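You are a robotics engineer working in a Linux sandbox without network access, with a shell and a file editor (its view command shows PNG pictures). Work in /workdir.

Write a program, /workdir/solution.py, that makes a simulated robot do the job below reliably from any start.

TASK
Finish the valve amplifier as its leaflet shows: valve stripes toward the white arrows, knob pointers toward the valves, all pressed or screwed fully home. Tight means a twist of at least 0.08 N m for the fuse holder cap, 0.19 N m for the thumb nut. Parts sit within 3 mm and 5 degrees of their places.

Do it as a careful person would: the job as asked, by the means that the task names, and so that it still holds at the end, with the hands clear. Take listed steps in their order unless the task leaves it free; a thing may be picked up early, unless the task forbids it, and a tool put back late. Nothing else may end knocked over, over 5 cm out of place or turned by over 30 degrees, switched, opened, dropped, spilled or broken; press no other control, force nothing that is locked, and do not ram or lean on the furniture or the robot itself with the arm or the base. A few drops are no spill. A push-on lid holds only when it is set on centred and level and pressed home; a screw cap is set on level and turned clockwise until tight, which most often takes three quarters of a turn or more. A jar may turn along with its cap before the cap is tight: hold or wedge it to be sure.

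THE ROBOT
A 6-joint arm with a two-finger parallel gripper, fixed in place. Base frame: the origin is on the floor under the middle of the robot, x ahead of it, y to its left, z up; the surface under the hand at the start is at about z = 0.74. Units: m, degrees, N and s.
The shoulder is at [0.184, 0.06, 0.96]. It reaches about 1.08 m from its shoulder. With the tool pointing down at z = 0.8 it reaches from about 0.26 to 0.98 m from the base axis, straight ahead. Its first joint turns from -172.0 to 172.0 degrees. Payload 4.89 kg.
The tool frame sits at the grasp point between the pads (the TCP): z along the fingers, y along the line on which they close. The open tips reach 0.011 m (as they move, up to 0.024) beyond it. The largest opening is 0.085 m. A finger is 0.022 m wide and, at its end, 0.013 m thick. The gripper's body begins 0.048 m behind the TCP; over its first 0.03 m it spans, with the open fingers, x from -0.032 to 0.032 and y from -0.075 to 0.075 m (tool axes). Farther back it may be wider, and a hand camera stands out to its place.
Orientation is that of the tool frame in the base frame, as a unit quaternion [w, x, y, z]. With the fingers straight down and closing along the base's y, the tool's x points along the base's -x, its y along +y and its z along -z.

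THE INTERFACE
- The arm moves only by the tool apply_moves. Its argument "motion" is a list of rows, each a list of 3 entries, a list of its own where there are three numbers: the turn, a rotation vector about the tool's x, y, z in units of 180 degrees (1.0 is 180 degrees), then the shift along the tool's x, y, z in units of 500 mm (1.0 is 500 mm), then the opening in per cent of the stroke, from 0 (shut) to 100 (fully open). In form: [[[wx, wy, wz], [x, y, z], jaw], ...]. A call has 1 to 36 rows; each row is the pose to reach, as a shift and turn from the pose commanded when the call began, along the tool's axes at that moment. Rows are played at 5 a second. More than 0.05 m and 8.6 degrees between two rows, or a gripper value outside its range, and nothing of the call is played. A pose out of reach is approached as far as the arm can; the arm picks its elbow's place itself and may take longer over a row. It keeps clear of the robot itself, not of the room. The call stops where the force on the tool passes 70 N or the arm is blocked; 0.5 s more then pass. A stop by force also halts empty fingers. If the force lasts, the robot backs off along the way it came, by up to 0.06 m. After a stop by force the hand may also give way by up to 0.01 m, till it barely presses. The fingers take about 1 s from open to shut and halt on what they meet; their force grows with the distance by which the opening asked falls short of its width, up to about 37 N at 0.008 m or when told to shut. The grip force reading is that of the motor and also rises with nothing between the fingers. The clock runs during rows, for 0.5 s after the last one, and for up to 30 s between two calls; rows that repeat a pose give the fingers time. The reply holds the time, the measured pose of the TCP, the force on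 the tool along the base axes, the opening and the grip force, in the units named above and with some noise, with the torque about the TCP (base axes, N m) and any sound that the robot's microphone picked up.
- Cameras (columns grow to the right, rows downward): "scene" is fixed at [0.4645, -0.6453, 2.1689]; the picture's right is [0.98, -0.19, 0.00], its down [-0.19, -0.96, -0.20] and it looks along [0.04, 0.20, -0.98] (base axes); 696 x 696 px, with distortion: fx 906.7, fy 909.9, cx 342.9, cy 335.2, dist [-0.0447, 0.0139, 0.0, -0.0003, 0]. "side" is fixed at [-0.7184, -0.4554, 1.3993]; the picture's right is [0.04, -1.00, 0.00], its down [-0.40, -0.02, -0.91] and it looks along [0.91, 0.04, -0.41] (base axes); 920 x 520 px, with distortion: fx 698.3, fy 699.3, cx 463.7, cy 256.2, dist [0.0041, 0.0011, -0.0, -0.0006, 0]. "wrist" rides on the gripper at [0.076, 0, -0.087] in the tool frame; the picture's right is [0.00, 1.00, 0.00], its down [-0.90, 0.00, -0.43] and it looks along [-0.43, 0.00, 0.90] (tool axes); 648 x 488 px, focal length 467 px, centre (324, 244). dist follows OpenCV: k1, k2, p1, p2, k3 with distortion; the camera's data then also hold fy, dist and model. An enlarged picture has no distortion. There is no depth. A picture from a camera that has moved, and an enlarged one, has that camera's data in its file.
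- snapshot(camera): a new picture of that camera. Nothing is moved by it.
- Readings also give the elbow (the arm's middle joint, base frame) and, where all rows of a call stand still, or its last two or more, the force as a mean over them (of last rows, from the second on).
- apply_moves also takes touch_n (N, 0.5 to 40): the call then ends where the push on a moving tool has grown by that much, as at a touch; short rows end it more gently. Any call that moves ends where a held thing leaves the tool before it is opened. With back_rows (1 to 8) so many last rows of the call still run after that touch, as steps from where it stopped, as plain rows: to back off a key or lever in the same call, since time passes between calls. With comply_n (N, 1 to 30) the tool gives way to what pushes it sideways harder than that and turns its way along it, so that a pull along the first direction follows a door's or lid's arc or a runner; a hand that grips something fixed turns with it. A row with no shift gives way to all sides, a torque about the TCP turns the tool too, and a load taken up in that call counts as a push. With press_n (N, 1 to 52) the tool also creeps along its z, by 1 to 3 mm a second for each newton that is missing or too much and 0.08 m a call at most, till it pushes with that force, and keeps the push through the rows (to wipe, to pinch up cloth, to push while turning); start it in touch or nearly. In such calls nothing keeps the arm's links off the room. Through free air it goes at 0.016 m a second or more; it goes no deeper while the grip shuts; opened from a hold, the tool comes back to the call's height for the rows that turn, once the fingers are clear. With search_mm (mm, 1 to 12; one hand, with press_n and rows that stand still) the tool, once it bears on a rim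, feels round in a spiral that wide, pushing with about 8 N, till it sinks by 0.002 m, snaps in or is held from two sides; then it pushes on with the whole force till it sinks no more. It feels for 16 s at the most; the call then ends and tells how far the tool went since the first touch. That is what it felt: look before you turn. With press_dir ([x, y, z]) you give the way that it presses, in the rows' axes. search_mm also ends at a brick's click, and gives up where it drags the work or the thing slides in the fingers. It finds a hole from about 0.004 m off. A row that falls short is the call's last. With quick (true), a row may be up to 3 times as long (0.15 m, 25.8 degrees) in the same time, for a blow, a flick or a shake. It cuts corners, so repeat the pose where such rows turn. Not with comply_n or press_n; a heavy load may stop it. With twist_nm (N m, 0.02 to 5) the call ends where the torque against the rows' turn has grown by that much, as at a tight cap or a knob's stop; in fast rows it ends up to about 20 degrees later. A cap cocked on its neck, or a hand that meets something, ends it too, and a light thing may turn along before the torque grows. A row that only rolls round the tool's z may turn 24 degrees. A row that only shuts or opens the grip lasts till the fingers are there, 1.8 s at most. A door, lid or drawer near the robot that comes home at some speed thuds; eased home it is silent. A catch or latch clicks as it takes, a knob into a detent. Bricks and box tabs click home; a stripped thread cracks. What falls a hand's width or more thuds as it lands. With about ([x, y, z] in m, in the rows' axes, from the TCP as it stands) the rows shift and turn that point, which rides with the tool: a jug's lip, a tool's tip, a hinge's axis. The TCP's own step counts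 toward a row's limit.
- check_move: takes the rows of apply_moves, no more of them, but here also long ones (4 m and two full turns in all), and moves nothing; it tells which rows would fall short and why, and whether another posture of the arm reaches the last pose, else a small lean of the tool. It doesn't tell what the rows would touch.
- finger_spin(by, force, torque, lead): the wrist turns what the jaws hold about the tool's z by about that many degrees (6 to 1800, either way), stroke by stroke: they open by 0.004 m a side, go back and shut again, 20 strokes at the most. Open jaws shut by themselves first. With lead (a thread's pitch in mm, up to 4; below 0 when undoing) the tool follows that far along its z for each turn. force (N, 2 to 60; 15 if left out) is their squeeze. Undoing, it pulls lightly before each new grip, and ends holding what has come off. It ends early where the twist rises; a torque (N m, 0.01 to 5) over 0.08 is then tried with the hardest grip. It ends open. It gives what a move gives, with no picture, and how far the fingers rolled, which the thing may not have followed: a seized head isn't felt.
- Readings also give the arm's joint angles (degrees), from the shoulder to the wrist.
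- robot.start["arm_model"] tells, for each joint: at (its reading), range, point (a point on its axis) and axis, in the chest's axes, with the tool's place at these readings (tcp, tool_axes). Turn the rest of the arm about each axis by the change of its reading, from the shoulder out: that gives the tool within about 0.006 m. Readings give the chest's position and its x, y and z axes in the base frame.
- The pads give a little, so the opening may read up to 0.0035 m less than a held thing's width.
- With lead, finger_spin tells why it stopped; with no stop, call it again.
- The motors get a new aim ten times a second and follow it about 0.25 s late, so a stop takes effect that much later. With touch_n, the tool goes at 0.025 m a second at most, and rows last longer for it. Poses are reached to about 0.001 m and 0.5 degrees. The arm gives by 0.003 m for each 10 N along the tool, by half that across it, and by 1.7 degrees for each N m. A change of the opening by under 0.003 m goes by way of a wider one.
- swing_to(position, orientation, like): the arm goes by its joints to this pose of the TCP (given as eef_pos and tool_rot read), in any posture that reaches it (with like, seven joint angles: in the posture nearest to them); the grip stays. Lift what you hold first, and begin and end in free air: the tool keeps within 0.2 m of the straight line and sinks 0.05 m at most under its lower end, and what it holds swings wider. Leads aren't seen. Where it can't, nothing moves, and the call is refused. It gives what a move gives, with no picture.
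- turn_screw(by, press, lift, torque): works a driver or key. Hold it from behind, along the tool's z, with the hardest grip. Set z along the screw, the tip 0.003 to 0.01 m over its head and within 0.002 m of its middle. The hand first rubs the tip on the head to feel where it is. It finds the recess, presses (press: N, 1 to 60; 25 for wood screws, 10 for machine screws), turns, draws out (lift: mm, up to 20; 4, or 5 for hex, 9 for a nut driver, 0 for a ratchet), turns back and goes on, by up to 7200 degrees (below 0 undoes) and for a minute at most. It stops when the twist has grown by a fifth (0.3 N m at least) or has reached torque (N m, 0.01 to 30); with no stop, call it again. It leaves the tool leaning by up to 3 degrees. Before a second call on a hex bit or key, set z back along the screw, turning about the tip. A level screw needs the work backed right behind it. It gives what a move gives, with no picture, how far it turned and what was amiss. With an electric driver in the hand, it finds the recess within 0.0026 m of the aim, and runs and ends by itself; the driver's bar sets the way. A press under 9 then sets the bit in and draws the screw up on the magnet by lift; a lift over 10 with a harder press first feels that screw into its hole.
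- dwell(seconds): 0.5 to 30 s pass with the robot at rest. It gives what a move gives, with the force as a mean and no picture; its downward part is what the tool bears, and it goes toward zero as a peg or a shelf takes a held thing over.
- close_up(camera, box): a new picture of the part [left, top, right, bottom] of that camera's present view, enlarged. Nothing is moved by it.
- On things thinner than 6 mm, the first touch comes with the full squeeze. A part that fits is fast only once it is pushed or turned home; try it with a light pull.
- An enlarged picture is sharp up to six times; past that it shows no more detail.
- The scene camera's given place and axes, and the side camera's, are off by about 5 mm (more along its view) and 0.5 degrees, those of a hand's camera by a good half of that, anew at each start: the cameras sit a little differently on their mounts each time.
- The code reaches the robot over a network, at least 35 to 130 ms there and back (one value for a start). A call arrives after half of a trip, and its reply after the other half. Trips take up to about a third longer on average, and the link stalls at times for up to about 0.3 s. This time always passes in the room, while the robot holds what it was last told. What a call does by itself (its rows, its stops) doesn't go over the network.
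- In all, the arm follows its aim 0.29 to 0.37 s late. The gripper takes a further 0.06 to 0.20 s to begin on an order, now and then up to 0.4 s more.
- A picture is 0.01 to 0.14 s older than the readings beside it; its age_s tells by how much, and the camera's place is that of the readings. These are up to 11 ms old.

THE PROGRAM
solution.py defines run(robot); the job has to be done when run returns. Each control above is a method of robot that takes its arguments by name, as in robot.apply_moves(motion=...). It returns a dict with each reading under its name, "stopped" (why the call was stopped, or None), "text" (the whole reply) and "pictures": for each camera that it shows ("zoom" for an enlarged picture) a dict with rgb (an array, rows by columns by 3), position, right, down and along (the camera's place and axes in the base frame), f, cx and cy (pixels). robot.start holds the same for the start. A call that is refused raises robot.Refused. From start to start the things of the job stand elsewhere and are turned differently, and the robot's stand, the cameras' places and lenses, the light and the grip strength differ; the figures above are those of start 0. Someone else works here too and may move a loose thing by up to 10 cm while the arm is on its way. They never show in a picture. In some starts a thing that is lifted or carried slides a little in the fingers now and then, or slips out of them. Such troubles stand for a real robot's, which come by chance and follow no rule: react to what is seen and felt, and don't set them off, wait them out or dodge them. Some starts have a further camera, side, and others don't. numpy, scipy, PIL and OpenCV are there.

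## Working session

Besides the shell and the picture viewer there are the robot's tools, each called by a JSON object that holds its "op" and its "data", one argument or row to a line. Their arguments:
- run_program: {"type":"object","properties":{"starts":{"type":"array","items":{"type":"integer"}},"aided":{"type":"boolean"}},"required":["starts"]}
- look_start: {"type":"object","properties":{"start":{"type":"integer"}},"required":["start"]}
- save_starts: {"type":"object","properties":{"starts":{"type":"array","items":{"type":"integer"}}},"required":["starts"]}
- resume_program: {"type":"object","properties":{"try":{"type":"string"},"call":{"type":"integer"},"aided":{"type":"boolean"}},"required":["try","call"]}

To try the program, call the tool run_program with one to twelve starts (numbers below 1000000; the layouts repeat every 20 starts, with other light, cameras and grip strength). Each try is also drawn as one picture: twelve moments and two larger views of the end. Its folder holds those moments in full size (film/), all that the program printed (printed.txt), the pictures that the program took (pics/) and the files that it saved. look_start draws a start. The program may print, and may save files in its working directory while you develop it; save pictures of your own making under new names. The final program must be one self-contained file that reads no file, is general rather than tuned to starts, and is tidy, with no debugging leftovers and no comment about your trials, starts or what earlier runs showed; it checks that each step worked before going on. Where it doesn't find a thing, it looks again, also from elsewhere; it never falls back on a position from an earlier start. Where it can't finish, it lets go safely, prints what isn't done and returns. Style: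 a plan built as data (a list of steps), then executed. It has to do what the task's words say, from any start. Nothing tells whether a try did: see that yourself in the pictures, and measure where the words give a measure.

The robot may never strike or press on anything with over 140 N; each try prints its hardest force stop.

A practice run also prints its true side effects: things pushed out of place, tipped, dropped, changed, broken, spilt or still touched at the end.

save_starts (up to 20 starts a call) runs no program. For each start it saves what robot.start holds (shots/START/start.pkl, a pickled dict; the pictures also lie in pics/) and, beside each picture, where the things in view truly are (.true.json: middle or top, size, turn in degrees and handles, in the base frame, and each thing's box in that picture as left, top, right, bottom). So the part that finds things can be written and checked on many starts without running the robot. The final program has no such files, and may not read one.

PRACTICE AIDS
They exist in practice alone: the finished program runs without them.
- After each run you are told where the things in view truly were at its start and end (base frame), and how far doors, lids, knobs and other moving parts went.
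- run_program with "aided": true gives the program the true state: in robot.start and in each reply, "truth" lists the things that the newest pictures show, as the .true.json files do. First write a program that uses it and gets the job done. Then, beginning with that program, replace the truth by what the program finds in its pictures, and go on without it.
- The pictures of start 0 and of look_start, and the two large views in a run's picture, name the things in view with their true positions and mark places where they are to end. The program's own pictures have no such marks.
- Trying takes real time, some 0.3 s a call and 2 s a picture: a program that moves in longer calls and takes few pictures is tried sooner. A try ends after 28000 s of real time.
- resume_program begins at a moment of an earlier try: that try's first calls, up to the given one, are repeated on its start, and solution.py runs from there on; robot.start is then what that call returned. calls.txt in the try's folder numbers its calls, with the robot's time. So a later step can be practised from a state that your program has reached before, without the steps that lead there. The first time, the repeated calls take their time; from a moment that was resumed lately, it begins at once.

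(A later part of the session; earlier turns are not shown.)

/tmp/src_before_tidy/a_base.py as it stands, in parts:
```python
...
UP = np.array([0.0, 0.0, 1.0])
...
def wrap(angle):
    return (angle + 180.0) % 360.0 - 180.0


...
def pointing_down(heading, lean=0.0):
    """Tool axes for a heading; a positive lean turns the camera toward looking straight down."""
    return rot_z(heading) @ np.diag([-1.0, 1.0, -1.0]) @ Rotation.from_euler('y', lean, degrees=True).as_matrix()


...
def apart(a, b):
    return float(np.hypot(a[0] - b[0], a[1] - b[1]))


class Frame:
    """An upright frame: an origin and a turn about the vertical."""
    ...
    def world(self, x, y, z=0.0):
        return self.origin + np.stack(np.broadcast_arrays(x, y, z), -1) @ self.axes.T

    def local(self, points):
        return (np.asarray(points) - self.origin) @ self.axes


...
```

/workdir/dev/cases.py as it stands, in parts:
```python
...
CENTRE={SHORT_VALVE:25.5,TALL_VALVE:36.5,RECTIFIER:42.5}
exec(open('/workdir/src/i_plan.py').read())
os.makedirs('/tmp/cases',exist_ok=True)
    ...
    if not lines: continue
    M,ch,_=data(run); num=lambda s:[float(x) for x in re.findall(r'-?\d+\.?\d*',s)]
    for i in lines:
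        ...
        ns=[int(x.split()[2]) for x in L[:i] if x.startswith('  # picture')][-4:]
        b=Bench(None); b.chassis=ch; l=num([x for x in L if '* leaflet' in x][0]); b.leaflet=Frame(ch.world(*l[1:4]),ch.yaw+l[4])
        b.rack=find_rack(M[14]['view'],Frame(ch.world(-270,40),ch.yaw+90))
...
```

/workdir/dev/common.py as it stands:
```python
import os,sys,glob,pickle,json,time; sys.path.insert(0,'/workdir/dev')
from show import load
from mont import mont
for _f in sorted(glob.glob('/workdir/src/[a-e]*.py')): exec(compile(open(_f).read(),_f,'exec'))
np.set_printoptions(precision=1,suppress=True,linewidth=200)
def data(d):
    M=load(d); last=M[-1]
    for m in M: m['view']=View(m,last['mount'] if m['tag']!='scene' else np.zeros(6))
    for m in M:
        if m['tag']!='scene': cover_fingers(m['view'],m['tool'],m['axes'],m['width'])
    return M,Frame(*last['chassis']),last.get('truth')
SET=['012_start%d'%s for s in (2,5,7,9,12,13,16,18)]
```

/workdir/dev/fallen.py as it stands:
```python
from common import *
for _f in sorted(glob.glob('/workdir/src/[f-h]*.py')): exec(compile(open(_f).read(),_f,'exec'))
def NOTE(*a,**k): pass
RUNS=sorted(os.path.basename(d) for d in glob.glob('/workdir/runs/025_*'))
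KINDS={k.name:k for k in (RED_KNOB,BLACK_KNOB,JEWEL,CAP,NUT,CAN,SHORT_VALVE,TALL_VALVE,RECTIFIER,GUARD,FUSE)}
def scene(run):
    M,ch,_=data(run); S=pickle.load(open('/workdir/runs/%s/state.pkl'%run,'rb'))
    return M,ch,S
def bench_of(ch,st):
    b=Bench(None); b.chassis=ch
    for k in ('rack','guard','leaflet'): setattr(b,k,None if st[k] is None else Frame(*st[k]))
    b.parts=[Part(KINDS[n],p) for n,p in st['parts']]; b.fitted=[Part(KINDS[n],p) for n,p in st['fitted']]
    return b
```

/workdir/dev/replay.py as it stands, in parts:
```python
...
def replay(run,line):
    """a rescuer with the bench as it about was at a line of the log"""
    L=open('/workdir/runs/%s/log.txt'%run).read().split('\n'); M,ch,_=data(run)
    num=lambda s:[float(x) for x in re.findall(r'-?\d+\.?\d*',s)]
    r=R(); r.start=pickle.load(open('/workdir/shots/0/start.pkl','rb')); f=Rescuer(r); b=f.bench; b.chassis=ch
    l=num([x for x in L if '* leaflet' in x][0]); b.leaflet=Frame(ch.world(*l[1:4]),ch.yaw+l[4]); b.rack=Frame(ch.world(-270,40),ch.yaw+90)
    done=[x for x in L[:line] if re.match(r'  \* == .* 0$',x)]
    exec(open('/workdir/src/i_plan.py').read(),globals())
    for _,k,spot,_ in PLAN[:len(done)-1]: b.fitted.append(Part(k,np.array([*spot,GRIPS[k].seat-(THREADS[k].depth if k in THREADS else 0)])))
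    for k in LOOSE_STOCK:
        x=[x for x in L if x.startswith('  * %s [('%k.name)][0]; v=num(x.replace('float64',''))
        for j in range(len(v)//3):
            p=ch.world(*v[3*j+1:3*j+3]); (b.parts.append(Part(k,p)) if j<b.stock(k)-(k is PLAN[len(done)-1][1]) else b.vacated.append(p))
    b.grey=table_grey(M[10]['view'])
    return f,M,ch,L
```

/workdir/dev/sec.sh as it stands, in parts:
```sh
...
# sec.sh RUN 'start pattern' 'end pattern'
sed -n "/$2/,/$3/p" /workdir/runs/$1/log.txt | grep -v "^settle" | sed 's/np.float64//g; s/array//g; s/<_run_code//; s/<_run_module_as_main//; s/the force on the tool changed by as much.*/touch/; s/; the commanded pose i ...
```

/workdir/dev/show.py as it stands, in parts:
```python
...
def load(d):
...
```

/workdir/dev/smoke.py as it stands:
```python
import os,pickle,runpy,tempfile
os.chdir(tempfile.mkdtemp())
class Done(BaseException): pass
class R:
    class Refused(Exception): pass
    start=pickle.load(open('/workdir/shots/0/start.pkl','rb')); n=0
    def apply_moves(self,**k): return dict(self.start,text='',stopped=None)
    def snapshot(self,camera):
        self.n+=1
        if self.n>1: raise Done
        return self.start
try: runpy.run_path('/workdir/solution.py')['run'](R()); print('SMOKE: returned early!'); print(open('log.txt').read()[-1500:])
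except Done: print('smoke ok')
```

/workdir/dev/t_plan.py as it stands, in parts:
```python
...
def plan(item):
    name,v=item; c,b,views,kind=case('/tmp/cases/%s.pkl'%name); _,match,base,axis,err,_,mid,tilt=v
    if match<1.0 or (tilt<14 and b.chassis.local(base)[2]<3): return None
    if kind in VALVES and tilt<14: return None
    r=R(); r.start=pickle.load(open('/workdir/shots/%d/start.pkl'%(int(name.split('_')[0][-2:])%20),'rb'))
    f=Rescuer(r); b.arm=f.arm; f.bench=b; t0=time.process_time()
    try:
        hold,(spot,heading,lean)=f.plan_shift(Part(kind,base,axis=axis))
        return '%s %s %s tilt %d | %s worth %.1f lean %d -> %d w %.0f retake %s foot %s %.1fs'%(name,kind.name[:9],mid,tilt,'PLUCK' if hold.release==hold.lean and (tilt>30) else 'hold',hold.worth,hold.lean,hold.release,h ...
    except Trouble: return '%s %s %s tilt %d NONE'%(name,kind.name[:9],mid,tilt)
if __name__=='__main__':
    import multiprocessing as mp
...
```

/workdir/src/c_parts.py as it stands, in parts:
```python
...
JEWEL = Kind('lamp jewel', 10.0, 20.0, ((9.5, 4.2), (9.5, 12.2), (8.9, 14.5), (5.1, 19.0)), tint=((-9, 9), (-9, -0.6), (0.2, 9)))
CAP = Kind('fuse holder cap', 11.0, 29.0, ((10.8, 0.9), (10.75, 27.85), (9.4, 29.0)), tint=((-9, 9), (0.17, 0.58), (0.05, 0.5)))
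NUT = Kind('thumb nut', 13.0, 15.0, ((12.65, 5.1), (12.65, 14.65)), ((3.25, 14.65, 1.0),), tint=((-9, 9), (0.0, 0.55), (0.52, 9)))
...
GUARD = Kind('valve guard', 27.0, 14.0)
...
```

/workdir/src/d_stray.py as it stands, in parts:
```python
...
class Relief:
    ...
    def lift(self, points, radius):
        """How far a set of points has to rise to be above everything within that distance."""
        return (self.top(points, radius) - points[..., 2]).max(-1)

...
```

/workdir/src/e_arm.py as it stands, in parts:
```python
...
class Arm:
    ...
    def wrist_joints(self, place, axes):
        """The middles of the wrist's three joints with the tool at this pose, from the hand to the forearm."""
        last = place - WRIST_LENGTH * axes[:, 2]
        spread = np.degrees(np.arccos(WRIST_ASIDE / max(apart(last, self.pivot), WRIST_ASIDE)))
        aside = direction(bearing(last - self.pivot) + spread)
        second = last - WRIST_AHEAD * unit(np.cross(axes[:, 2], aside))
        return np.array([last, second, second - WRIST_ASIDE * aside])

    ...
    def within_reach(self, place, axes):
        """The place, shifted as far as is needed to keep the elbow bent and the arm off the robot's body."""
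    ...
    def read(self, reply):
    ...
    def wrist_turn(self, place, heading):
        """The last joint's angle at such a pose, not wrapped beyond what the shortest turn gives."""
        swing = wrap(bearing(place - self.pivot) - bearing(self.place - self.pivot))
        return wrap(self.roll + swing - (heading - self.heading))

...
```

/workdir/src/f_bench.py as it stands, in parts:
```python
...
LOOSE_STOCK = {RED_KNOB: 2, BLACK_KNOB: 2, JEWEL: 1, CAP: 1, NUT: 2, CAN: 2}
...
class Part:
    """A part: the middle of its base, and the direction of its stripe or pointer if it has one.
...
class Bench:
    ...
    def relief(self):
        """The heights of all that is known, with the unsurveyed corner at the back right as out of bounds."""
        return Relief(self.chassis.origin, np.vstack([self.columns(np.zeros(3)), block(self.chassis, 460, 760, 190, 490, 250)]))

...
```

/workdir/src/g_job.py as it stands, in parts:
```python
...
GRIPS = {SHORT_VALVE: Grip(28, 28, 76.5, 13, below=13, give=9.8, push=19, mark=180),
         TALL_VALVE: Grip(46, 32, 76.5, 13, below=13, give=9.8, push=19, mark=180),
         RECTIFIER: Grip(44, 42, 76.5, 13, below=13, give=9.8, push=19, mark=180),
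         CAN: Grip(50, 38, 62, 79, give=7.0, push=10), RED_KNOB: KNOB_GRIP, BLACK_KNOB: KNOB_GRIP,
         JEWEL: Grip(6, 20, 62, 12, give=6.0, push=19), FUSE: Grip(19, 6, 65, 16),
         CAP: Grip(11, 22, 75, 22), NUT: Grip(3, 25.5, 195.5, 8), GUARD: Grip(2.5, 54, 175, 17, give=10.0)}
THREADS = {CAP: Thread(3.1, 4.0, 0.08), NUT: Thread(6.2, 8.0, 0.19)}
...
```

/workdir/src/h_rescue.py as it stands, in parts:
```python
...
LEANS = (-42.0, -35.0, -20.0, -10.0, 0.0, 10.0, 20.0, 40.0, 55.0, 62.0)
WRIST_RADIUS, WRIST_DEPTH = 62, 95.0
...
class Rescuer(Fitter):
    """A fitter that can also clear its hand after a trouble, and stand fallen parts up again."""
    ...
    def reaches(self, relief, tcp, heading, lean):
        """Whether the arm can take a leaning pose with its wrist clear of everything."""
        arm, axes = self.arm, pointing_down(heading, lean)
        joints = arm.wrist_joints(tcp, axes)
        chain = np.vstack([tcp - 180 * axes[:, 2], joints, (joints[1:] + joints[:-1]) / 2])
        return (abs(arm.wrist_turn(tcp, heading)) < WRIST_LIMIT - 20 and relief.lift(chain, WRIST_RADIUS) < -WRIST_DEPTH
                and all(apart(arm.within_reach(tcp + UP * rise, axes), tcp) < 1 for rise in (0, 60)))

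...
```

```bash
cd /workdir && for r in runs/032_*; do echo "== $r"; grep -h 'DROP\|\* locate\|\* !!\|\* shift' $r/log.txt | grep -v "no room to take the \(red\|black\)" | sed "s/{'worth': np.float64(\([-0-9]*\)[^)]*).*'lean'/w\1 lean/; s/np.float64//g; s/'foot.*'retake'/retake/; s/'//g; s/\(\.[0-9]\)[0-9]\{4,\}/\1/g; s/  \* //; s/ None$//; s/thumb //; s/fuse holder //" | cut -c1-110 | uniq; done
```

```text
== runs/032_start300
DROP nut at [ -33.4 -123.9  124.4]
locate nut 0.63 [   6.  -126.    10.5] [   1.6 -134.1   12. ] 88.84
shift w12 lean: -35.0, width: 25.5, release: (-33.8), retake: 180.0} [310. -90.   0.] -75.00
locate nut 0.62 [310.  -90.    7.5] [303.2 -92.2  12.7] 89.47
shift w26 lean: -35.0, width: 25.5, release: (54.4), retake: None} [287.5 -43.    0. ] -30.00
locate nut 0.77 [287.5 -43.    7.5] [286.8 -44.2  -0.1] 0.63
DROP nut at [208.5  14.4 150.2]
locate nut 0.56 [200.  -16.    7.5] [200.4 -17.2  14.7] 178.24
shift w2 lean: 55.0, width: 25.5, release: (-33.3), retake: 180.0} [310.  -90.5   0. ] -75.00
locate nut 0.61 [310.  -90.5   7.5] [301.3 -89.3  12.2] 89.12
shift w25 lean: -35.0, width: 25.5, release: (54.1), retake: None} [287.5 -43.    0. ] -30.00
locate nut 0.77 [287.5 -43.    7.5] [288.1 -43.4  -0. ] 0.18
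DROP lamp jewel at [204.1  50.1 150.1]
locate lamp jewel 0.21 [510. 160.  10.] [519.8 165.9   7.4] 76.22
locate lamp jewel 0.45 [192.  62.  10.] [193.4  59.7  18.7] 153.88
!! there is no room to take the fallen lamp jewel
locate lamp jewel 0.20 [510. 160.  10.] [520.  166.1   7.5] 76.25
locate lamp jewel 0.45 [192.  62.  10.] [193.2  59.8  18.3] 152.91
!! there is no room to take the fallen lamp jewel
locate lamp jewel 0.21 [510. 160.  10.] [519.4 167.1   6.9] 78.09
locate lamp jewel 0.45 [192.  62.  10.] [193.8  59.5  18.9] 155.42
!! there is no room to take the fallen lamp jewel
DROP nut at [208.2 -69.1 149.9]
locate nut 0.55 [204.  -78.    7.5] [207.8 -72.1  12.6] 89.71
shift w-2 lean: 0.0, width: (15.1), release: 0.0, retake: (-450.0)} [442.5 101.    0. ] 75.00
locate nut 0.60 [442.5 101.    7.5] [445.  107.   12.5] 90.23
shift w25 lean: -35.0, width: 25.5, release: (55.2), retake: None} [442.5 101.    0. ] -90.00
locate nut 0.70 [442.5 101.    7.5] [442.1 100.5  -0.5] 1.41
DROP nut at [  21.2 -118.4  123.5]
locate nut 0.52 [  16.  -102.    10.5] [  14.8 -102.9   -0.8] 2.26
shift w28 lean: -10.0, width: 25.5, release: (-8.8), retake: None} [442.5 101.    0. ] 0.00
locate nut 0.69 [442.5 101.    7.5] [442.8 100.5   0.2] 1.67
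== runs/032_start301
DROP nut at [  63.5 -118.4  125.1]
locate nut 0.53 [  62.  -102.    10.5] [  62.2 -101.6   -0.7] 4.69
shift w22 lean: -10.0, width: 25.5, release: (-5.3), retake: None} [337.5 -91.    0. ] -15.00
locate nut 0.74 [337.5 -91.    7.5] [337.2 -92.1  -0. ] 0.80
!! the nut is not where it was seen
locate nut 0.70 [ 390.  -156.     7.5] [ 390.5 -157.1   -0.2] 2.79
DROP nut at [208.7  81.3 151. ]
locate nut 0.60 [194.   84.    7.5] [193.1  82.8  -0.7] 2.64
!! there is no room to take the fallen nut
locate nut 0.59 [194.   84.    7.5] [192.9  82.9  -0.2] 3.61
!! there is no room to take the fallen nut
locate nut 0.60 [194.   84.    7.5] [192.8  81.8  -0.4] 1.31
!! there is no room to take the fallen nut
DROP cap at [209.5  73.8 150.5]
locate cap 0.83 [220.  20.  11.] [219.2  18.5  29.2] 179.24
shift w13 lean: 55.0, width: 22, release: (-35.0), retake: 180.0} [360.5 -48.4   0. ] -180.00
locate cap 0.72 [360.5 -48.4  11. ] [361.2 -33.9  10.6] 88.44
shift w30 lean: -35.0, width: 22, release: (53.4), retake: None} [360.5 -48.4   0. ] -45.00
locate cap 0.88 [360.5 -48.4  11. ] [359.2 -48.8   0.5] 0.25
== runs/032_start303
DROP nut at [207.7  28.3 150.3]
locate nut 0.63 [204.   44.    7.5] [205.   45.7  14.7] 178.56
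!! there is no room to take the fallen nut
locate nut 0.63 [204.   44.    7.5] [205.   45.6  14.4] 179.62
!! there is no room to take the fallen nut
locate nut 0.63 [204.   44.    7.5] [205.2  45.4  14.8] 178.99
!! there is no room to take the fallen nut
DROP cap at [207.5 -27.6 150.2]
locate cap 0.58 [194. -26.  11.] [192.3 -25.5  -0. ] 2.76
shift w26 lean: -20.0, width: 22, release: (-19.2), retake: None} [375.5 -22.    0. ] 30.00
locate cap 0.86 [375.5 -22.   11. ] [375.5 -20.3   0. ] 2.59
DROP cap at [213.4 -60.1 150.4]
locate cap 0.66 [226. -32.  11.] [211.9 -39.   11.1] 91.39
shift w16 lean: 20.0, width: 22, release: (18.6), retake: 180.0} [375.5 -21.5   0. ] -150.00
locate cap 0.73 [375.5 -21.5  11. ] [369.4 -10.3  10.4] 89.41
shift w30 lean: -35.0, width: 22, release: (54.4), retake: None} [379.2   6.3   0. ] 165.00
locate cap 0.85 [379.2   6.3  11. ] [378.2   7.6   0.2] 2.78
== runs/032_start305
DROP nut at [ 108.1 -121.1  125.6]
locate nut 0.52 [ 106.  -104.     7.5] [ 107.8 -103.1   -0.7] 1.84
!! there is no room to take the fallen nut
locate nut 0.52 [ 106.  -102.     7.5] [ 108.  -103.2   -0.5] 2.10
!! there is no room to take the fallen nut
locate nut 0.53 [ 106.  -104.     7.5] [ 107.9 -103.1   -0.6] 2.18
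!! there is no room to take the fallen nut
!! the red knob is not where it was seen
== runs/032_start308
DROP nut at [209.4 -10.3 149.8]
locate nut 0.69 [218.  -54.    7.5] [216.7 -54.5  -0.7] 0.56
DROP nut at [ -40.5 -121.1  127.9]
locate nut 0.56 [-34.  -98.   10.5] [ -34.2 -106.8   11.7] 89.14
shift w3 lean: -20.0, width: 25.5, release: (-19.1), retake: 180.0} [301.   36.5   0. ] -165.00
locate nut 0.60 [301.   36.5   7.5] [299.6  43.8  12.2] 90.27
shift w25 lean: -35.0, width: 25.5, release: (55.2), retake: None} [302.  61.   0.] -105.00
locate nut 0.76 [302.   61.    7.5] [302.1  60.3  -0.7] 0.16
DROP nut at [209.6 -65.3 150.9]
locate nut 0.65 [ 216.  -112.     7.5] [ 222.3 -108.    11.9] 89.94
shift w-2 lean: 0.0, width: (15.0), release: 0.0, retake: (-270.0)} [302.   60.8   0. ] -90.00
locate nut 0.64 [302.   60.8   7.5] [301.2  68.   11.7] 91.15
shift w24 lean: -35.0, width: 25.5, release: (56.1), retake: None} [302.   60.8   0. ] -105.00
locate nut 0.76 [302.   60.8   7.5] [303.2  60.3  -0.9] 0.55
DROP nut at [218.9   7.  149.7]
locate nut 0.52 [194.  -40.    7.5] [196.1 -42.5  -0.9] 0.33
!! there is no room to take the fallen nut
locate nut 0.53 [194.  -40.    7.5] [196.1 -42.3  -0.4] 0.50
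!! there is no room to take the fallen nut
locate nut 0.52 [196.  -42.    7.5] [195.9 -42.3  -0.8] 0.31
!! there is no room to take the fallen nut
DROP cap at [211.1  56.6 149.9]
locate cap 0.69 [326. -18.  11.] [313.4 -26.5   9.9] 90.12
shift w17 lean: 0.0, width: 22, release: (-0.1), retake: 180.0} [290.  52.   0.] -90.00
locate cap 0.78 [290.  52.  11.] [275.2  50.   10.4] 89.86
shift w30 lean: -35.0, width: 22, release: (54.8), retake: None} [290.  52.   0.] -105.00
locate cap 0.88 [290.  52.  11.] [290.5  53.9  -0.3] 2.52
== runs/032_start312
DROP nut at [ -91.5 -125.4  124.1]
locate nut 0.61 [ -92.  -116.    10.5] [ -91.7 -116.    -0.5] 1.93
DROP nut at [212.6   3.8 149.4]
locate nut 0.71 [222.   44.    7.5] [223.1  41.6  -0.5] 0.53
locate nut 0.59 [ -92.  -116.    10.5] [ -91.2 -115.6   -0.5] 0.99
DROP cap at [214.1 -33.4 150.5]
locate cap 0.61 [214. -34.  11.] [198.7 -33.5  11.4] 90.35
shift w30 lean: -35.0, width: 22, release: (55.3), retake: None} [ 258.  -122.5    0. ] -75.00
locate cap 0.90 [ 258.  -122.5   11. ] [ 256.9 -123.4    0.5] 2.04
locate nut 0.59 [ -92.  -116.    10.5] [ -92.  -115.6   -0.3] 2.72
DROP nut at [ 122.3 -124.3  125.1]
locate nut 0.67 [ 140.  -192.     7.5] [ 151.9 -190.4   12.6] 89.88
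shift w25 lean: 62.0, width: 25.5, release: (-27.8), retake: None} [324.5 -12.    0. ] -30.00
locate nut 0.77 [324.5 -12.    7.5] [324.3 -12.2  -0.4] 0.52
DROP nut at [209.   62.6 151.2]
locate nut 0.56 [196.   62.    7.5] [196.2  59.5  -0.6] 0.59
shift w21 lean: 20.0, width: 25.5, release: (20.5), retake: None} [327.7  -8.1   0. ] -75.00
locate nut 0.76 [327.7  -8.1   7.5] [328.6  -9.2  -0.5] 0.80
DROP lamp jewel at [ -71.4 -129.4  126.8]
locate lamp jewel 0.17 [454. 166.  10.] [445.6 161.3   6.3] 63.50
locate lamp jewel 0.60 [ -72. -136.   10.] [ -70.9 -147.6   10.7] 90.41
shift w15 lean: 0.0, width: 20, release: (-0.4), retake: 180.0} [273.1  73.5   0. ] -150.00
locate lamp jewel 0.54 [273.1  73.5  10. ] [267.3  80.3  11. ] 91.36
shift w21 lean: -35.0, width: 20, release: (56.3), retake: None} [282.2  39.8   0. ] -150.00
locate lamp jewel 0.63 [282.2  39.8  10. ] [282.6  39.3   0.4] 6.40
```

```bash
cd /workdir && cat > dev/t_wall.py <<'EOF'
from fallen import *
import re
class R: pass
num=lambda s:[float(x) for x in re.findall(r'-?\d+\.?\d*',s)]
def bench_for(run,full=False):
    L=open('/workdir/runs/%s/log.txt'%run).read().split('\n')
    f=open('/workdir/runs/%s/meta00.pks'%run,'rb'); M=[pickle.load(f) for _ in range(16)]; ch=Frame(*M[-1]['chassis'])
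    r=R(); r.start=pickle.load(open('/workdir/shots/%d/start.pkl'%(int(run[9:])%20),'rb')); f=Rescuer(r); b=f.bench; b.chassis=ch
    l=num([x for x in L if '* leaflet' in x][0]); b.leaflet=Frame(ch.world(*l[1:4]),ch.yaw+l[4]); b.rack=Frame(ch.world(-270,40),ch.yaw+90)
    b.fitted.append(Part(GUARD,np.array([0,0,175.])))
    if full:
        G={}; exec(open('/workdir/src/i_plan.py').read(),dict(globals()),G)
        for _,k,spot,_ in G['PLAN'][:14]: b.fitted.append(Part(k,np.array([*spot,GRIPS[k].seat-(THREADS[k].depth if k in THREADS else 0)])))
    for k in LOOSE_STOCK:
        x=[x for x in L if x.startswith('  * %s [('%k.name)][0]; v=num(x.replace('float64',''))
        for j in range(len(v)//3):
            p=ch.world(*v[3*j+1:3*j+3]); (b.parts.append(Part(k,p)) if not full and (k is not NUT or j) else b.vacated.append(p))
    return f,ch
if __name__=='__main__':
  for run,base,up in (('032_start301',(193,82.8,0),1),('032_start303',(205,45.6,14.7),-1),('032_start305',(108,-103,0),1),('032_start308',(196,-42.4,0),1)):
    f,ch=bench_for(run); stray=Part(NUT,ch.world(*base),axis=up*UP); relief=f.bench.relief(); arm=f.arm; print(run,'yaw',ch.yaw,'pivot',ch.local(arm.pivot))
    for way in (holds,plucks):
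        for heading in ch.yaw+np.arange(0,360,15):
            for lean in LEANS:
                for h in way(stray,relief,heading,lean):
                    axes=pointing_down(heading,lean); j=arm.wrist_joints(h.tcp,axes); chain=np.vstack([h.tcp-180*axes[:,2],j,(j[1:]+j[:-1])/2])
                    if way is plucks or h.retake is None: print('  ',way.__name__,'h %d lean %d worth %.0f roll %d lift %d reach %s'%(wrap(heading-ch.yaw),lean,h.worth,arm.wrist_turn(h.tcp,heading),relief.lift(chain,WRIST_RADIUS),[round(apart(arm.within_reach(h.tcp+UP*r,axes),h.tcp)) for r in (0,60)]),f.reaches(relief,h.tcp,heading,lean))
EOF
cd dev; python3 t_wall.py | awk '/^032/{print;n=0;next} {n++; if(n<=14) print}'
```

```text
032_start301 yaw -128.16021008625256 pivot [ -32.5 -553.9  220.1]
   holds h 0 lean 10 worth 25 roll 53 lift -72 reach [0, 0] False
   holds h -180 lean -10 worth 25 roll -126 lift -72 reach [0, 0] False
   holds h -180 lean 0 worth 25 roll -126 lift -70 reach [0, 0] False
   holds h -165 lean 0 worth 21 roll -141 lift -70 reach [0, 0] False
   plucks h 0 lean 10 worth -9 roll 53 lift -72 reach [0, 0] False
   plucks h -180 lean -10 worth -9 roll -126 lift -72 reach [0, 0] False
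032_start303 yaw -97.10367574754854 pivot [-244.5 -509.3  219.6]
   plucks h 165 lean -42 worth -12 roll -135 lift -76 reach [0, 0] False
   plucks h 165 lean -35 worth -12 roll -135 lift -90 reach [0, 0] False
   plucks h 165 lean -20 worth -10 roll -135 lift -89 reach [0, 0] False
   plucks h 165 lean -10 worth -9 roll -135 lift -67 reach [0, 0] False
   plucks h -180 lean -42 worth -12 roll -150 lift -78 reach [0, 0] False
   plucks h -180 lean -35 worth -10 roll -150 lift -90 reach [0, 0] False
   plucks h -180 lean -20 worth -9 roll -150 lift -80 reach [0, 0] False
   plucks h -180 lean -10 worth -6 roll -150 lift -76 reach [0, 0] False
   plucks h -165 lean -10 worth -5 roll -165 lift -78 reach [0, 0] False
   plucks h -15 lean 10 worth -6 roll 44 lift -73 reach [0, 0] False
   plucks h -15 lean 20 worth -10 roll 44 lift -89 reach [0, 0] False
   plucks h -15 lean 40 worth -12 roll 44 lift -80 reach [0, 0] False
   plucks h -15 lean 55 worth -12 roll 43 lift -98 reach [0, 0] True
032_start305 yaw -126.79241462149234 pivot [ -66.5 -577.3  219.6]
032_start308 yaw -140.71995959377952 pivot [ 101.7 -505.9  219.8]
   holds h 0 lean 40 worth 21 roll 55 lift -145 reach [0, 0] True
   holds h 0 lean 55 worth 20 roll 56 lift -108 reach [0, 0] True
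   holds h 0 lean 62 worth 21 roll 55 lift -88 reach [0, 0] False
   holds h 15 lean 10 worth 23 roll 41 lift -142 reach [0, 0] True
   holds h 15 lean 20 worth 20 roll 41 lift -177 reach [0, 0] True
   holds h 165 lean -35 worth 17 roll -109 lift -156 reach [0, 0] True
   holds h 165 lean -20 worth 20 roll -108 lift -178 reach [0, 0] True
   holds h -180 lean -42 worth 19 roll -123 lift -141 reach [0, 0] True
   holds h -180 lean -35 worth 21 roll -123 lift -156 reach [0, 0] True
   holds h -180 lean -20 worth 24 roll -123 lift -178 reach [0, 0] True
   holds h -165 lean -20 worth 20 roll -138 lift -177 reach [0, 0] True
   holds h -15 lean 40 worth 17 roll 70 lift -145 reach [0, 0] True
   plucks h 0 lean 55 worth -13 roll 56 lift -108 reach [0, 0] True
   plucks h 0 lean 62 worth -13 roll 56 lift -89 reach [0, 0] False
```

```bash
cd /workdir && ls && wc -l src/*.py && cat final.sh && cat dev/t_wall.py
```

```text
__pycache__
build.sh
dev
final.sh
pics
runs
shots
solution.py
src
start0
   155 src/a_base.py
    87 src/b_chassis.py
   378 src/c_parts.py
    85 src/d_room.py
   191 src/d_stray.py
   241 src/e_arm.py
   283 src/f_bench.py
   500 src/g_job.py
   192 src/h_rescue.py
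    63 src/i_plan.py
  2175 total
#!/bin/bash
# builds the final, hook-free solution.py
cd /workdir
cat src/*.py | grep -v '^ *NOTE(' | sed 's/ or FORCE(kind)//' > solution.py
python3 -m py_compile solution.py && (python3 -m pyflakes solution.py 2>/dev/null; grep -n "NOTE\|FORCE" solution.py; wc -l solution.py)
python3 dev/smoke.py
from fallen import *
import re
class R: pass
num=lambda s:[float(x) for x in re.findall(r'-?\d+\.?\d*',s)]
def bench_for(run,full=False):
    L=open('/workdir/runs/%s/log.txt'%run).read().split('\n')
    f=open('/workdir/runs/%s/meta00.pks'%run,'rb'); M=[pickle.load(f) for _ in range(16)]; ch=Frame(*M[-1]['chassis'])
    r=R(); r.start=pickle.load(open('/workdir/shots/%d/start.pkl'%(int(run[9:])%20),'rb')); f=Rescuer(r); b=f.bench; b.chassis=ch
    l=num([x for x in L if '* leaflet' in x][0]); b.leaflet=Frame(ch.world(*l[1:4]),ch.yaw+l[4]); b.rack=Frame(ch.world(-270,40),ch.yaw+90)
    b.fitted.append(Part(GUARD,np.array([0,0,175.])))
    if full:
        G={}; exec(open('/workdir/src/i_plan.py').read(),dict(globals()),G)
        for _,k,spot,_ in G['PLAN'][:14]: b.fitted.append(Part(k,np.array([*spot,GRIPS[k].seat-(THREADS[k].depth if k in THREADS else 0)])))
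    for k in LOOSE_STOCK:
        x=[x for x in L if x.startswith('  * %s [('%k.name)][0]; v=num(x.replace('float64',''))
        for j in range(len(v)//3):
            p=ch.world(*v[3*j+1:3*j+3]); (b.parts.append(Part(k,p)) if not full and (k is not NUT or j) else b.vacated.append(p))
    return f,ch
if __name__=='__main__':
  for run,base,up in (('032_start301',(193,82.8,0),1),('032_start303',(205,45.6,14.7),-1),('032_start305',(108,-103,0),1),('032_start308',(196,-42.4,0),1)):
    f,ch=bench_for(run); stray=Part(NUT,ch.world(*base),axis=up*UP); relief=f.bench.relief(); arm=f.arm; print(run,'yaw',ch.yaw,'pivot',ch.local(arm.pivot))
    for way in (holds,plucks):
        for heading in ch.yaw+np.arange(0,360,15):
            for lean in LEANS:
                for h in way(stray,relief,heading,lean):
                    axes=pointing_down(heading,lean); j=arm.wrist_joints(h.tcp,axes); chain=np.vstack([h.tcp-180*axes[:,2],j,(j[1:]+j[:-1])/2])
                    if way is plucks or h.retake is None: print('  ',way.__name__,'h %d lean %d worth %.0f roll %d lift %d reach %s'%(wrap(heading-ch.yaw),lean,h.worth,arm.wrist_turn(h.tcp,heading),relief.lift(chain,WRIST_RADIUS),[round(apart(arm.within_reach(h.tcp+UP*r,axes),h.tcp)) for r in (0,60)]),f.reaches(relief,h.tcp,heading,lean))
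```

```bash
cd /workdir && cat src/h_rescue.py
```

```text
# ---------------------------------------------------------------- after a trouble

LEANS = (-42.0, -35.0, -20.0, -10.0, 0.0, 10.0, 20.0, 40.0, 55.0, 62.0)
WRIST_RADIUS, WRIST_DEPTH = 62, 95.0
RESCUE_ROUNDS = 6


class Hold:
    """A way to take a fallen part and to turn it by leaning the hand.

    tcp, heading, lean: the hand's pose as it shuts; width: the part's width between the fingers.
    release: the hand's lean as it lets go; foot: where the part then meets the table, seen from the TCP along the heading.
    retake: if the part is left lying, the turn to the heading at which it is to be taken once more.
    """

    def __init__(self, worth, tcp, heading, lean, width, release, foot, retake):
        self.worth, self.tcp, self.heading, self.lean, self.width = worth, tcp, heading, lean, width
        self.release, self.foot, self.retake = release, foot, retake


def holds(stray, relief, heading, lean):
    """The best ways to take a fallen part at one heading and lean, one for each attitude it can be turned to."""
    kind, grip, axes = stray.kind, GRIPS[stray.kind], pointing_down(heading, lean)
    cloud, tip = hand_cloud(grip.width), tip_length(grip.width)
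    waist = stray.base + np.outer(SHAPES[kind].waist, stray.axis)
    line = stray.base + np.outer(np.linspace(0, kind.height, 15), stray.axis)
    outline = np.vstack([line + side * kind.radius * np.cross(stray.axis, axes[:, 1]) for side in (-1, 0, 1)])

    tcps = (waist[2::4, None] + np.outer(np.arange(-9, 10, 3), direction(heading))).reshape(-1, 3) - (tip - 12) * axes[:, 2]
    hand = underside(cloud @ axes.T)
    tcps[:, 2] += np.maximum(relief.lift(tcps[:, None] + hand, 2) + 1.5, 0)
    x, _, z = np.moveaxis((waist - tcps[:, None]) @ axes, -1, 0)
    pinched = ((abs(x) < 10) & (z < tip - 1) & (z > tip - 30)).sum(1)
    x, _, z = np.moveaxis((outline - tcps[:, None]) @ axes, -1, 0)
    low, high, _, under = hand_slabs(grip.width)[4:].T[..., None, None]
    free = (pinched >= 5) & ~((x > low - 2) & (x < high + 2) & (-z > under - 2)).any((0, 2))
    if not free.any():
        return
    tcps = tcps[free]
    worth = np.minimum(pinched[free], 14) + 4 * (relief.lift(tcps[:, None] + hand, 6) < -1)
    worth = worth - 0.15 * np.linalg.norm(tcps + (tip - 10) * axes[:, 2] - line.mean(0), axis=1)

    slant = np.degrees(np.arctan2(-stray.axis @ direction(heading), stray.axis[2]))
    for goal, retake in ((0.0, None), (90.0, 0.0), (-90.0, 180.0)):
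        release = lean + wrap(slant - goal)
        if LEANS[0] <= release <= LEANS[-1]:
            turned = (outline - tcps[:, None]) @ axes @ pointing_down(0.0, release).T
            bottom = turned[..., 2].min(1)
            floor = np.minimum(bottom, (cloud @ pointing_down(0.0, release)[2]).min() - 1.0)
            total = worth - 1.5 * (bottom - floor) - 0.03 * (abs(lean) + abs(release)) + 16 * (goal == 0)
            i = np.argmax(total)
            foot = np.array([turned[i, :, 0].mean(), 0.0, floor[i]])
            yield Hold(total[i], tcps[i], heading, lean, grip.width, release, foot, retake)


def extent(stray, way):
    """A part's size along a direction."""
    along = min(abs(stray.axis @ way), 1.0)
    return along * stray.kind.height + np.sqrt(1 - along ** 2) * 2 * stray.kind.radius


def plucks(stray, relief, heading, lean):
    """The best way at one heading and lean to lift a small part out of a tight spot as it lies, by its ends if need be."""
    axes, middle = pointing_down(heading, lean), stray.base + stray.axis * stray.kind.height / 2
    width, along = extent(stray, axes[:, 1]), abs(stray.axis @ axes[:, 1])
    hand, tip = underside(hand_cloud(width) @ axes.T), tip_length(width)
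    tcps = middle + np.outer(np.arange(-12, 13, 2), direction(heading)) - (tip - 8) * axes[:, 2]
    tcps[:, 2] += np.maximum(relief.lift(tcps[:, None] + hand, 2) + 1.5, 0)
    x, _, z = ((middle - tcps) @ axes).T
    depth = np.minimum(11 - abs(x), tip - z)
    worth = depth.clip(0, 6) + 4 * (relief.lift(tcps[:, None] + hand, 6) < -1) - 30 * along * (1 - along) - 0.06 * abs(lean) - 12
    i = np.argmax(worth - 99 * (depth < 2))
    if depth[i] >= 2:
        floor = min(middle[2] - extent(stray, UP) / 2 - tcps[i, 2], hand[:, 2].min() - 1.0)
        foot = np.array([(middle - tcps[i]) @ direction(heading), 0.0, floor])
        retake = bearing(-stray.axis) - heading if abs(stray.axis[2]) < 0.7 else None
        yield Hold(worth[i], tcps[i], heading, lean, width, lean, foot, retake)


class Rescuer(Fitter):
    """A fitter that can also clear its hand after a trouble, and stand fallen parts up again."""

    def clear_hand(self):
        """Puts back what the hand holds, lifts the hand clear and opens it."""
        arm, bench = self.arm, self.bench
        arm.resume()
        if self.holding():
            arm.move(arm.aim + UP * 30, lean=arm.lean, step=5.0)
            self.put_down(*self.source)
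        else:
            self.held, bench.level = None, SAFE_LEVEL
            arm.set_jaw(min(max(arm.width + 8.0, arm.jaw), STROKE))
        self.withdraw()

    def withdraw(self):
        arm, bench = self.arm, self.bench
        clear = at_height(arm.aim, max(arm.aim[2], bench.table + bench.level + 30))
        bench.go(arm.within_reach(clear, pointing_down(arm.heading)), arm.heading, ease=False)
        arm.set_jaw(STROKE)

    def recover(self, kind):
        self.clear_hand()
        self.bench.find_again(kind)

    def reaches(self, relief, tcp, heading, lean):
        """Whether the arm can take a leaning pose with its wrist clear of everything."""
        arm, axes = self.arm, pointing_down(heading, lean)
        joints = arm.wrist_joints(tcp, axes)
        chain = np.vstack([tcp - 180 * axes[:, 2], joints, (joints[1:] + joints[:-1]) / 2])
        return (abs(arm.wrist_turn(tcp, heading)) < WRIST_LIMIT - 20 and relief.lift(chain, WRIST_RADIUS) < -WRIST_DEPTH
                and all(apart(arm.within_reach(tcp + UP * rise, axes), tcp) < 1 for rise in (0, 60)))

    def free_seats(self):
        seats = self.bench.rack.world(np.array(RACK_SEATS), 0, RACK_TOP)
        return [seat for seat in seats if all(apart(seat, part.base) > 20 for part in self.bench.parts)]

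    def landing(self, kind, hold, relief, spots):
        """The place, heading and lean at which to set a part down, or None. One that is laid down needs room to be taken again."""
        racked = kind in VALVES and hold.retake is None
        poses = [(0.0, hold.release)] + [(hold.retake + turn, LEANS[0]) for turn in (-12, 12) if hold.retake is not None]
        hands = [underside(hand_cloud(hold.width) @ pointing_down(*pose).T) for pose in poses]
        headings = sorted(self.bench.back + np.arange(-180.0, 180.0, 15.0), key=lambda h: abs(wrap(h - hold.heading)))
        for margin in (12, 4):
            for spot in self.free_seats() if racked else spots:
                for heading in headings:
                    tcp = spot - rot_z(heading) @ hold.foot
                    if all(relief.lift(tcp + hand @ rot_z(heading).T, margin) < max(spot[2] - tcp[2] - hand[:, 2].min(), 0) + 0.1
                           and self.reaches(relief, tcp, heading + turn, lean) for hand, (turn, lean) in zip(hands, poses)):
                        return spot, heading, hold.release
        return None

    def plan_shift(self, stray):
        """The best way to take a fallen part, and where to set it down."""
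        relief, spots = self.bench.relief(), self.roomy_spots()[:15]
        ways = [(holds, 15.0 if abs(stray.axis[2]) > 0.975 else 180.0)] + [(plucks, 15.0)] * (stray.kind.height < SMALL_PART)
        options = [hold for way, step in ways for heading in bearing(stray.axis) + np.arange(0.0, 360.0, step) for lean in LEANS
                   for hold in way(stray, relief, heading, lean) if self.reaches(relief, hold.tcp, heading, lean)]
        for hold in options:
            for place, heading in self.blocked:
                hold.worth -= 20 * (apart(place, hold.tcp) < 20 and abs(wrap(heading - hold.heading)) < 18)
        for hold in sorted(options, key=lambda hold: -hold.worth)[:30]:
            landing = self.landing(stray.kind, hold, relief, spots)
            if landing:
                return hold, landing
        raise Trouble('there is no room to take the fallen %s' % stray.kind.name)

    def shift(self, stray):
        """Takes a fallen part and sets it down in the open, upright if one turn of the hand does that."""
        arm, bench, kind = self.arm, self.bench, stray.kind
        hold, landing = self.plan_shift(stray)
        NOTE('shift', vars(hold), bench.chassis.local(landing[0]), wrap(landing[1] - bench.back))
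        arm.jaw = hold.width + FINGER_PLAY
        bench.go(hold.tcp + UP * 60, hold.heading, hold.lean)
        self.close_on(kind, hold.tcp, hold.heading, hold.lean, (min(GRIPS[kind].width, kind.height), hold.width))
        self.held, self.source = Part(kind, hold.foot, sure=False), landing
        hang = max(np.linalg.norm(stray.base + stray.axis * height - hold.tcp) for height in (0, kind.height))
        bench.level = max(SAFE_LEVEL, POST_TOP + 35 + hang)
        arm.move(arm.aim + UP * 40, lean=hold.lean, step=5.0, ease=False)
        self.put_down(*landing)
        self.withdraw()

    def turn_in_rack(self, part):
        """Turns a valve in its seat until its stripe points along the rack, so that it can be taken and fitted."""
        turn = wrap(self.bench.rack.yaw + 180 - part.mark)
        if abs(turn) > 35:
            headings = self.bench.rack.yaw + np.arange(0.0, 360.0, 10.0)
            room = np.minimum(self.room(part.kind, part.base, headings), self.room(part.kind, part.base, headings + turn))
            heading = headings[np.argmax(np.minimum(room, AMPLE_ROOM) + 3 * self.sight(part.kind, part.base, headings))]
            self.grasp(part, heading)
            self.put_down(part.base, heading + turn)

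    def make_ready(self, kind):
        """Sees to it that all parts of a kind stand upright on the table or in the rack."""
        bench = self.bench
        for _ in range(RESCUE_ROUNDS):
            if kind not in SHAPES or sum(part.kind is kind and part.sure for part in bench.parts) >= bench.stock(kind):
                return
            stray = bench.find_stray(kind)
            if stray is None:
                return
            stands = self.free_seats() if kind in VALVES else [at_height(stray.base + stray.axis * kind.height / 2, bench.table)]
            stand = min(stands, key=lambda place: apart(place, stray.base))
            cramped = kind not in VALVES and self.best_heading(kind, stand)[0] < LEAST_ROOM
            if cramped or stray.axis[2] < 0.97 or np.linalg.norm(stand - stray.base) > 5:
                self.shift(stray)
            elif kind in VALVES:
                bench.parts.append(Part(kind, at_height(stray.base, stand[2]), stray.mark))
                self.turn_in_rack(bench.parts[-1])
            else:
                bench.parts.append(Part(kind, stand))
```

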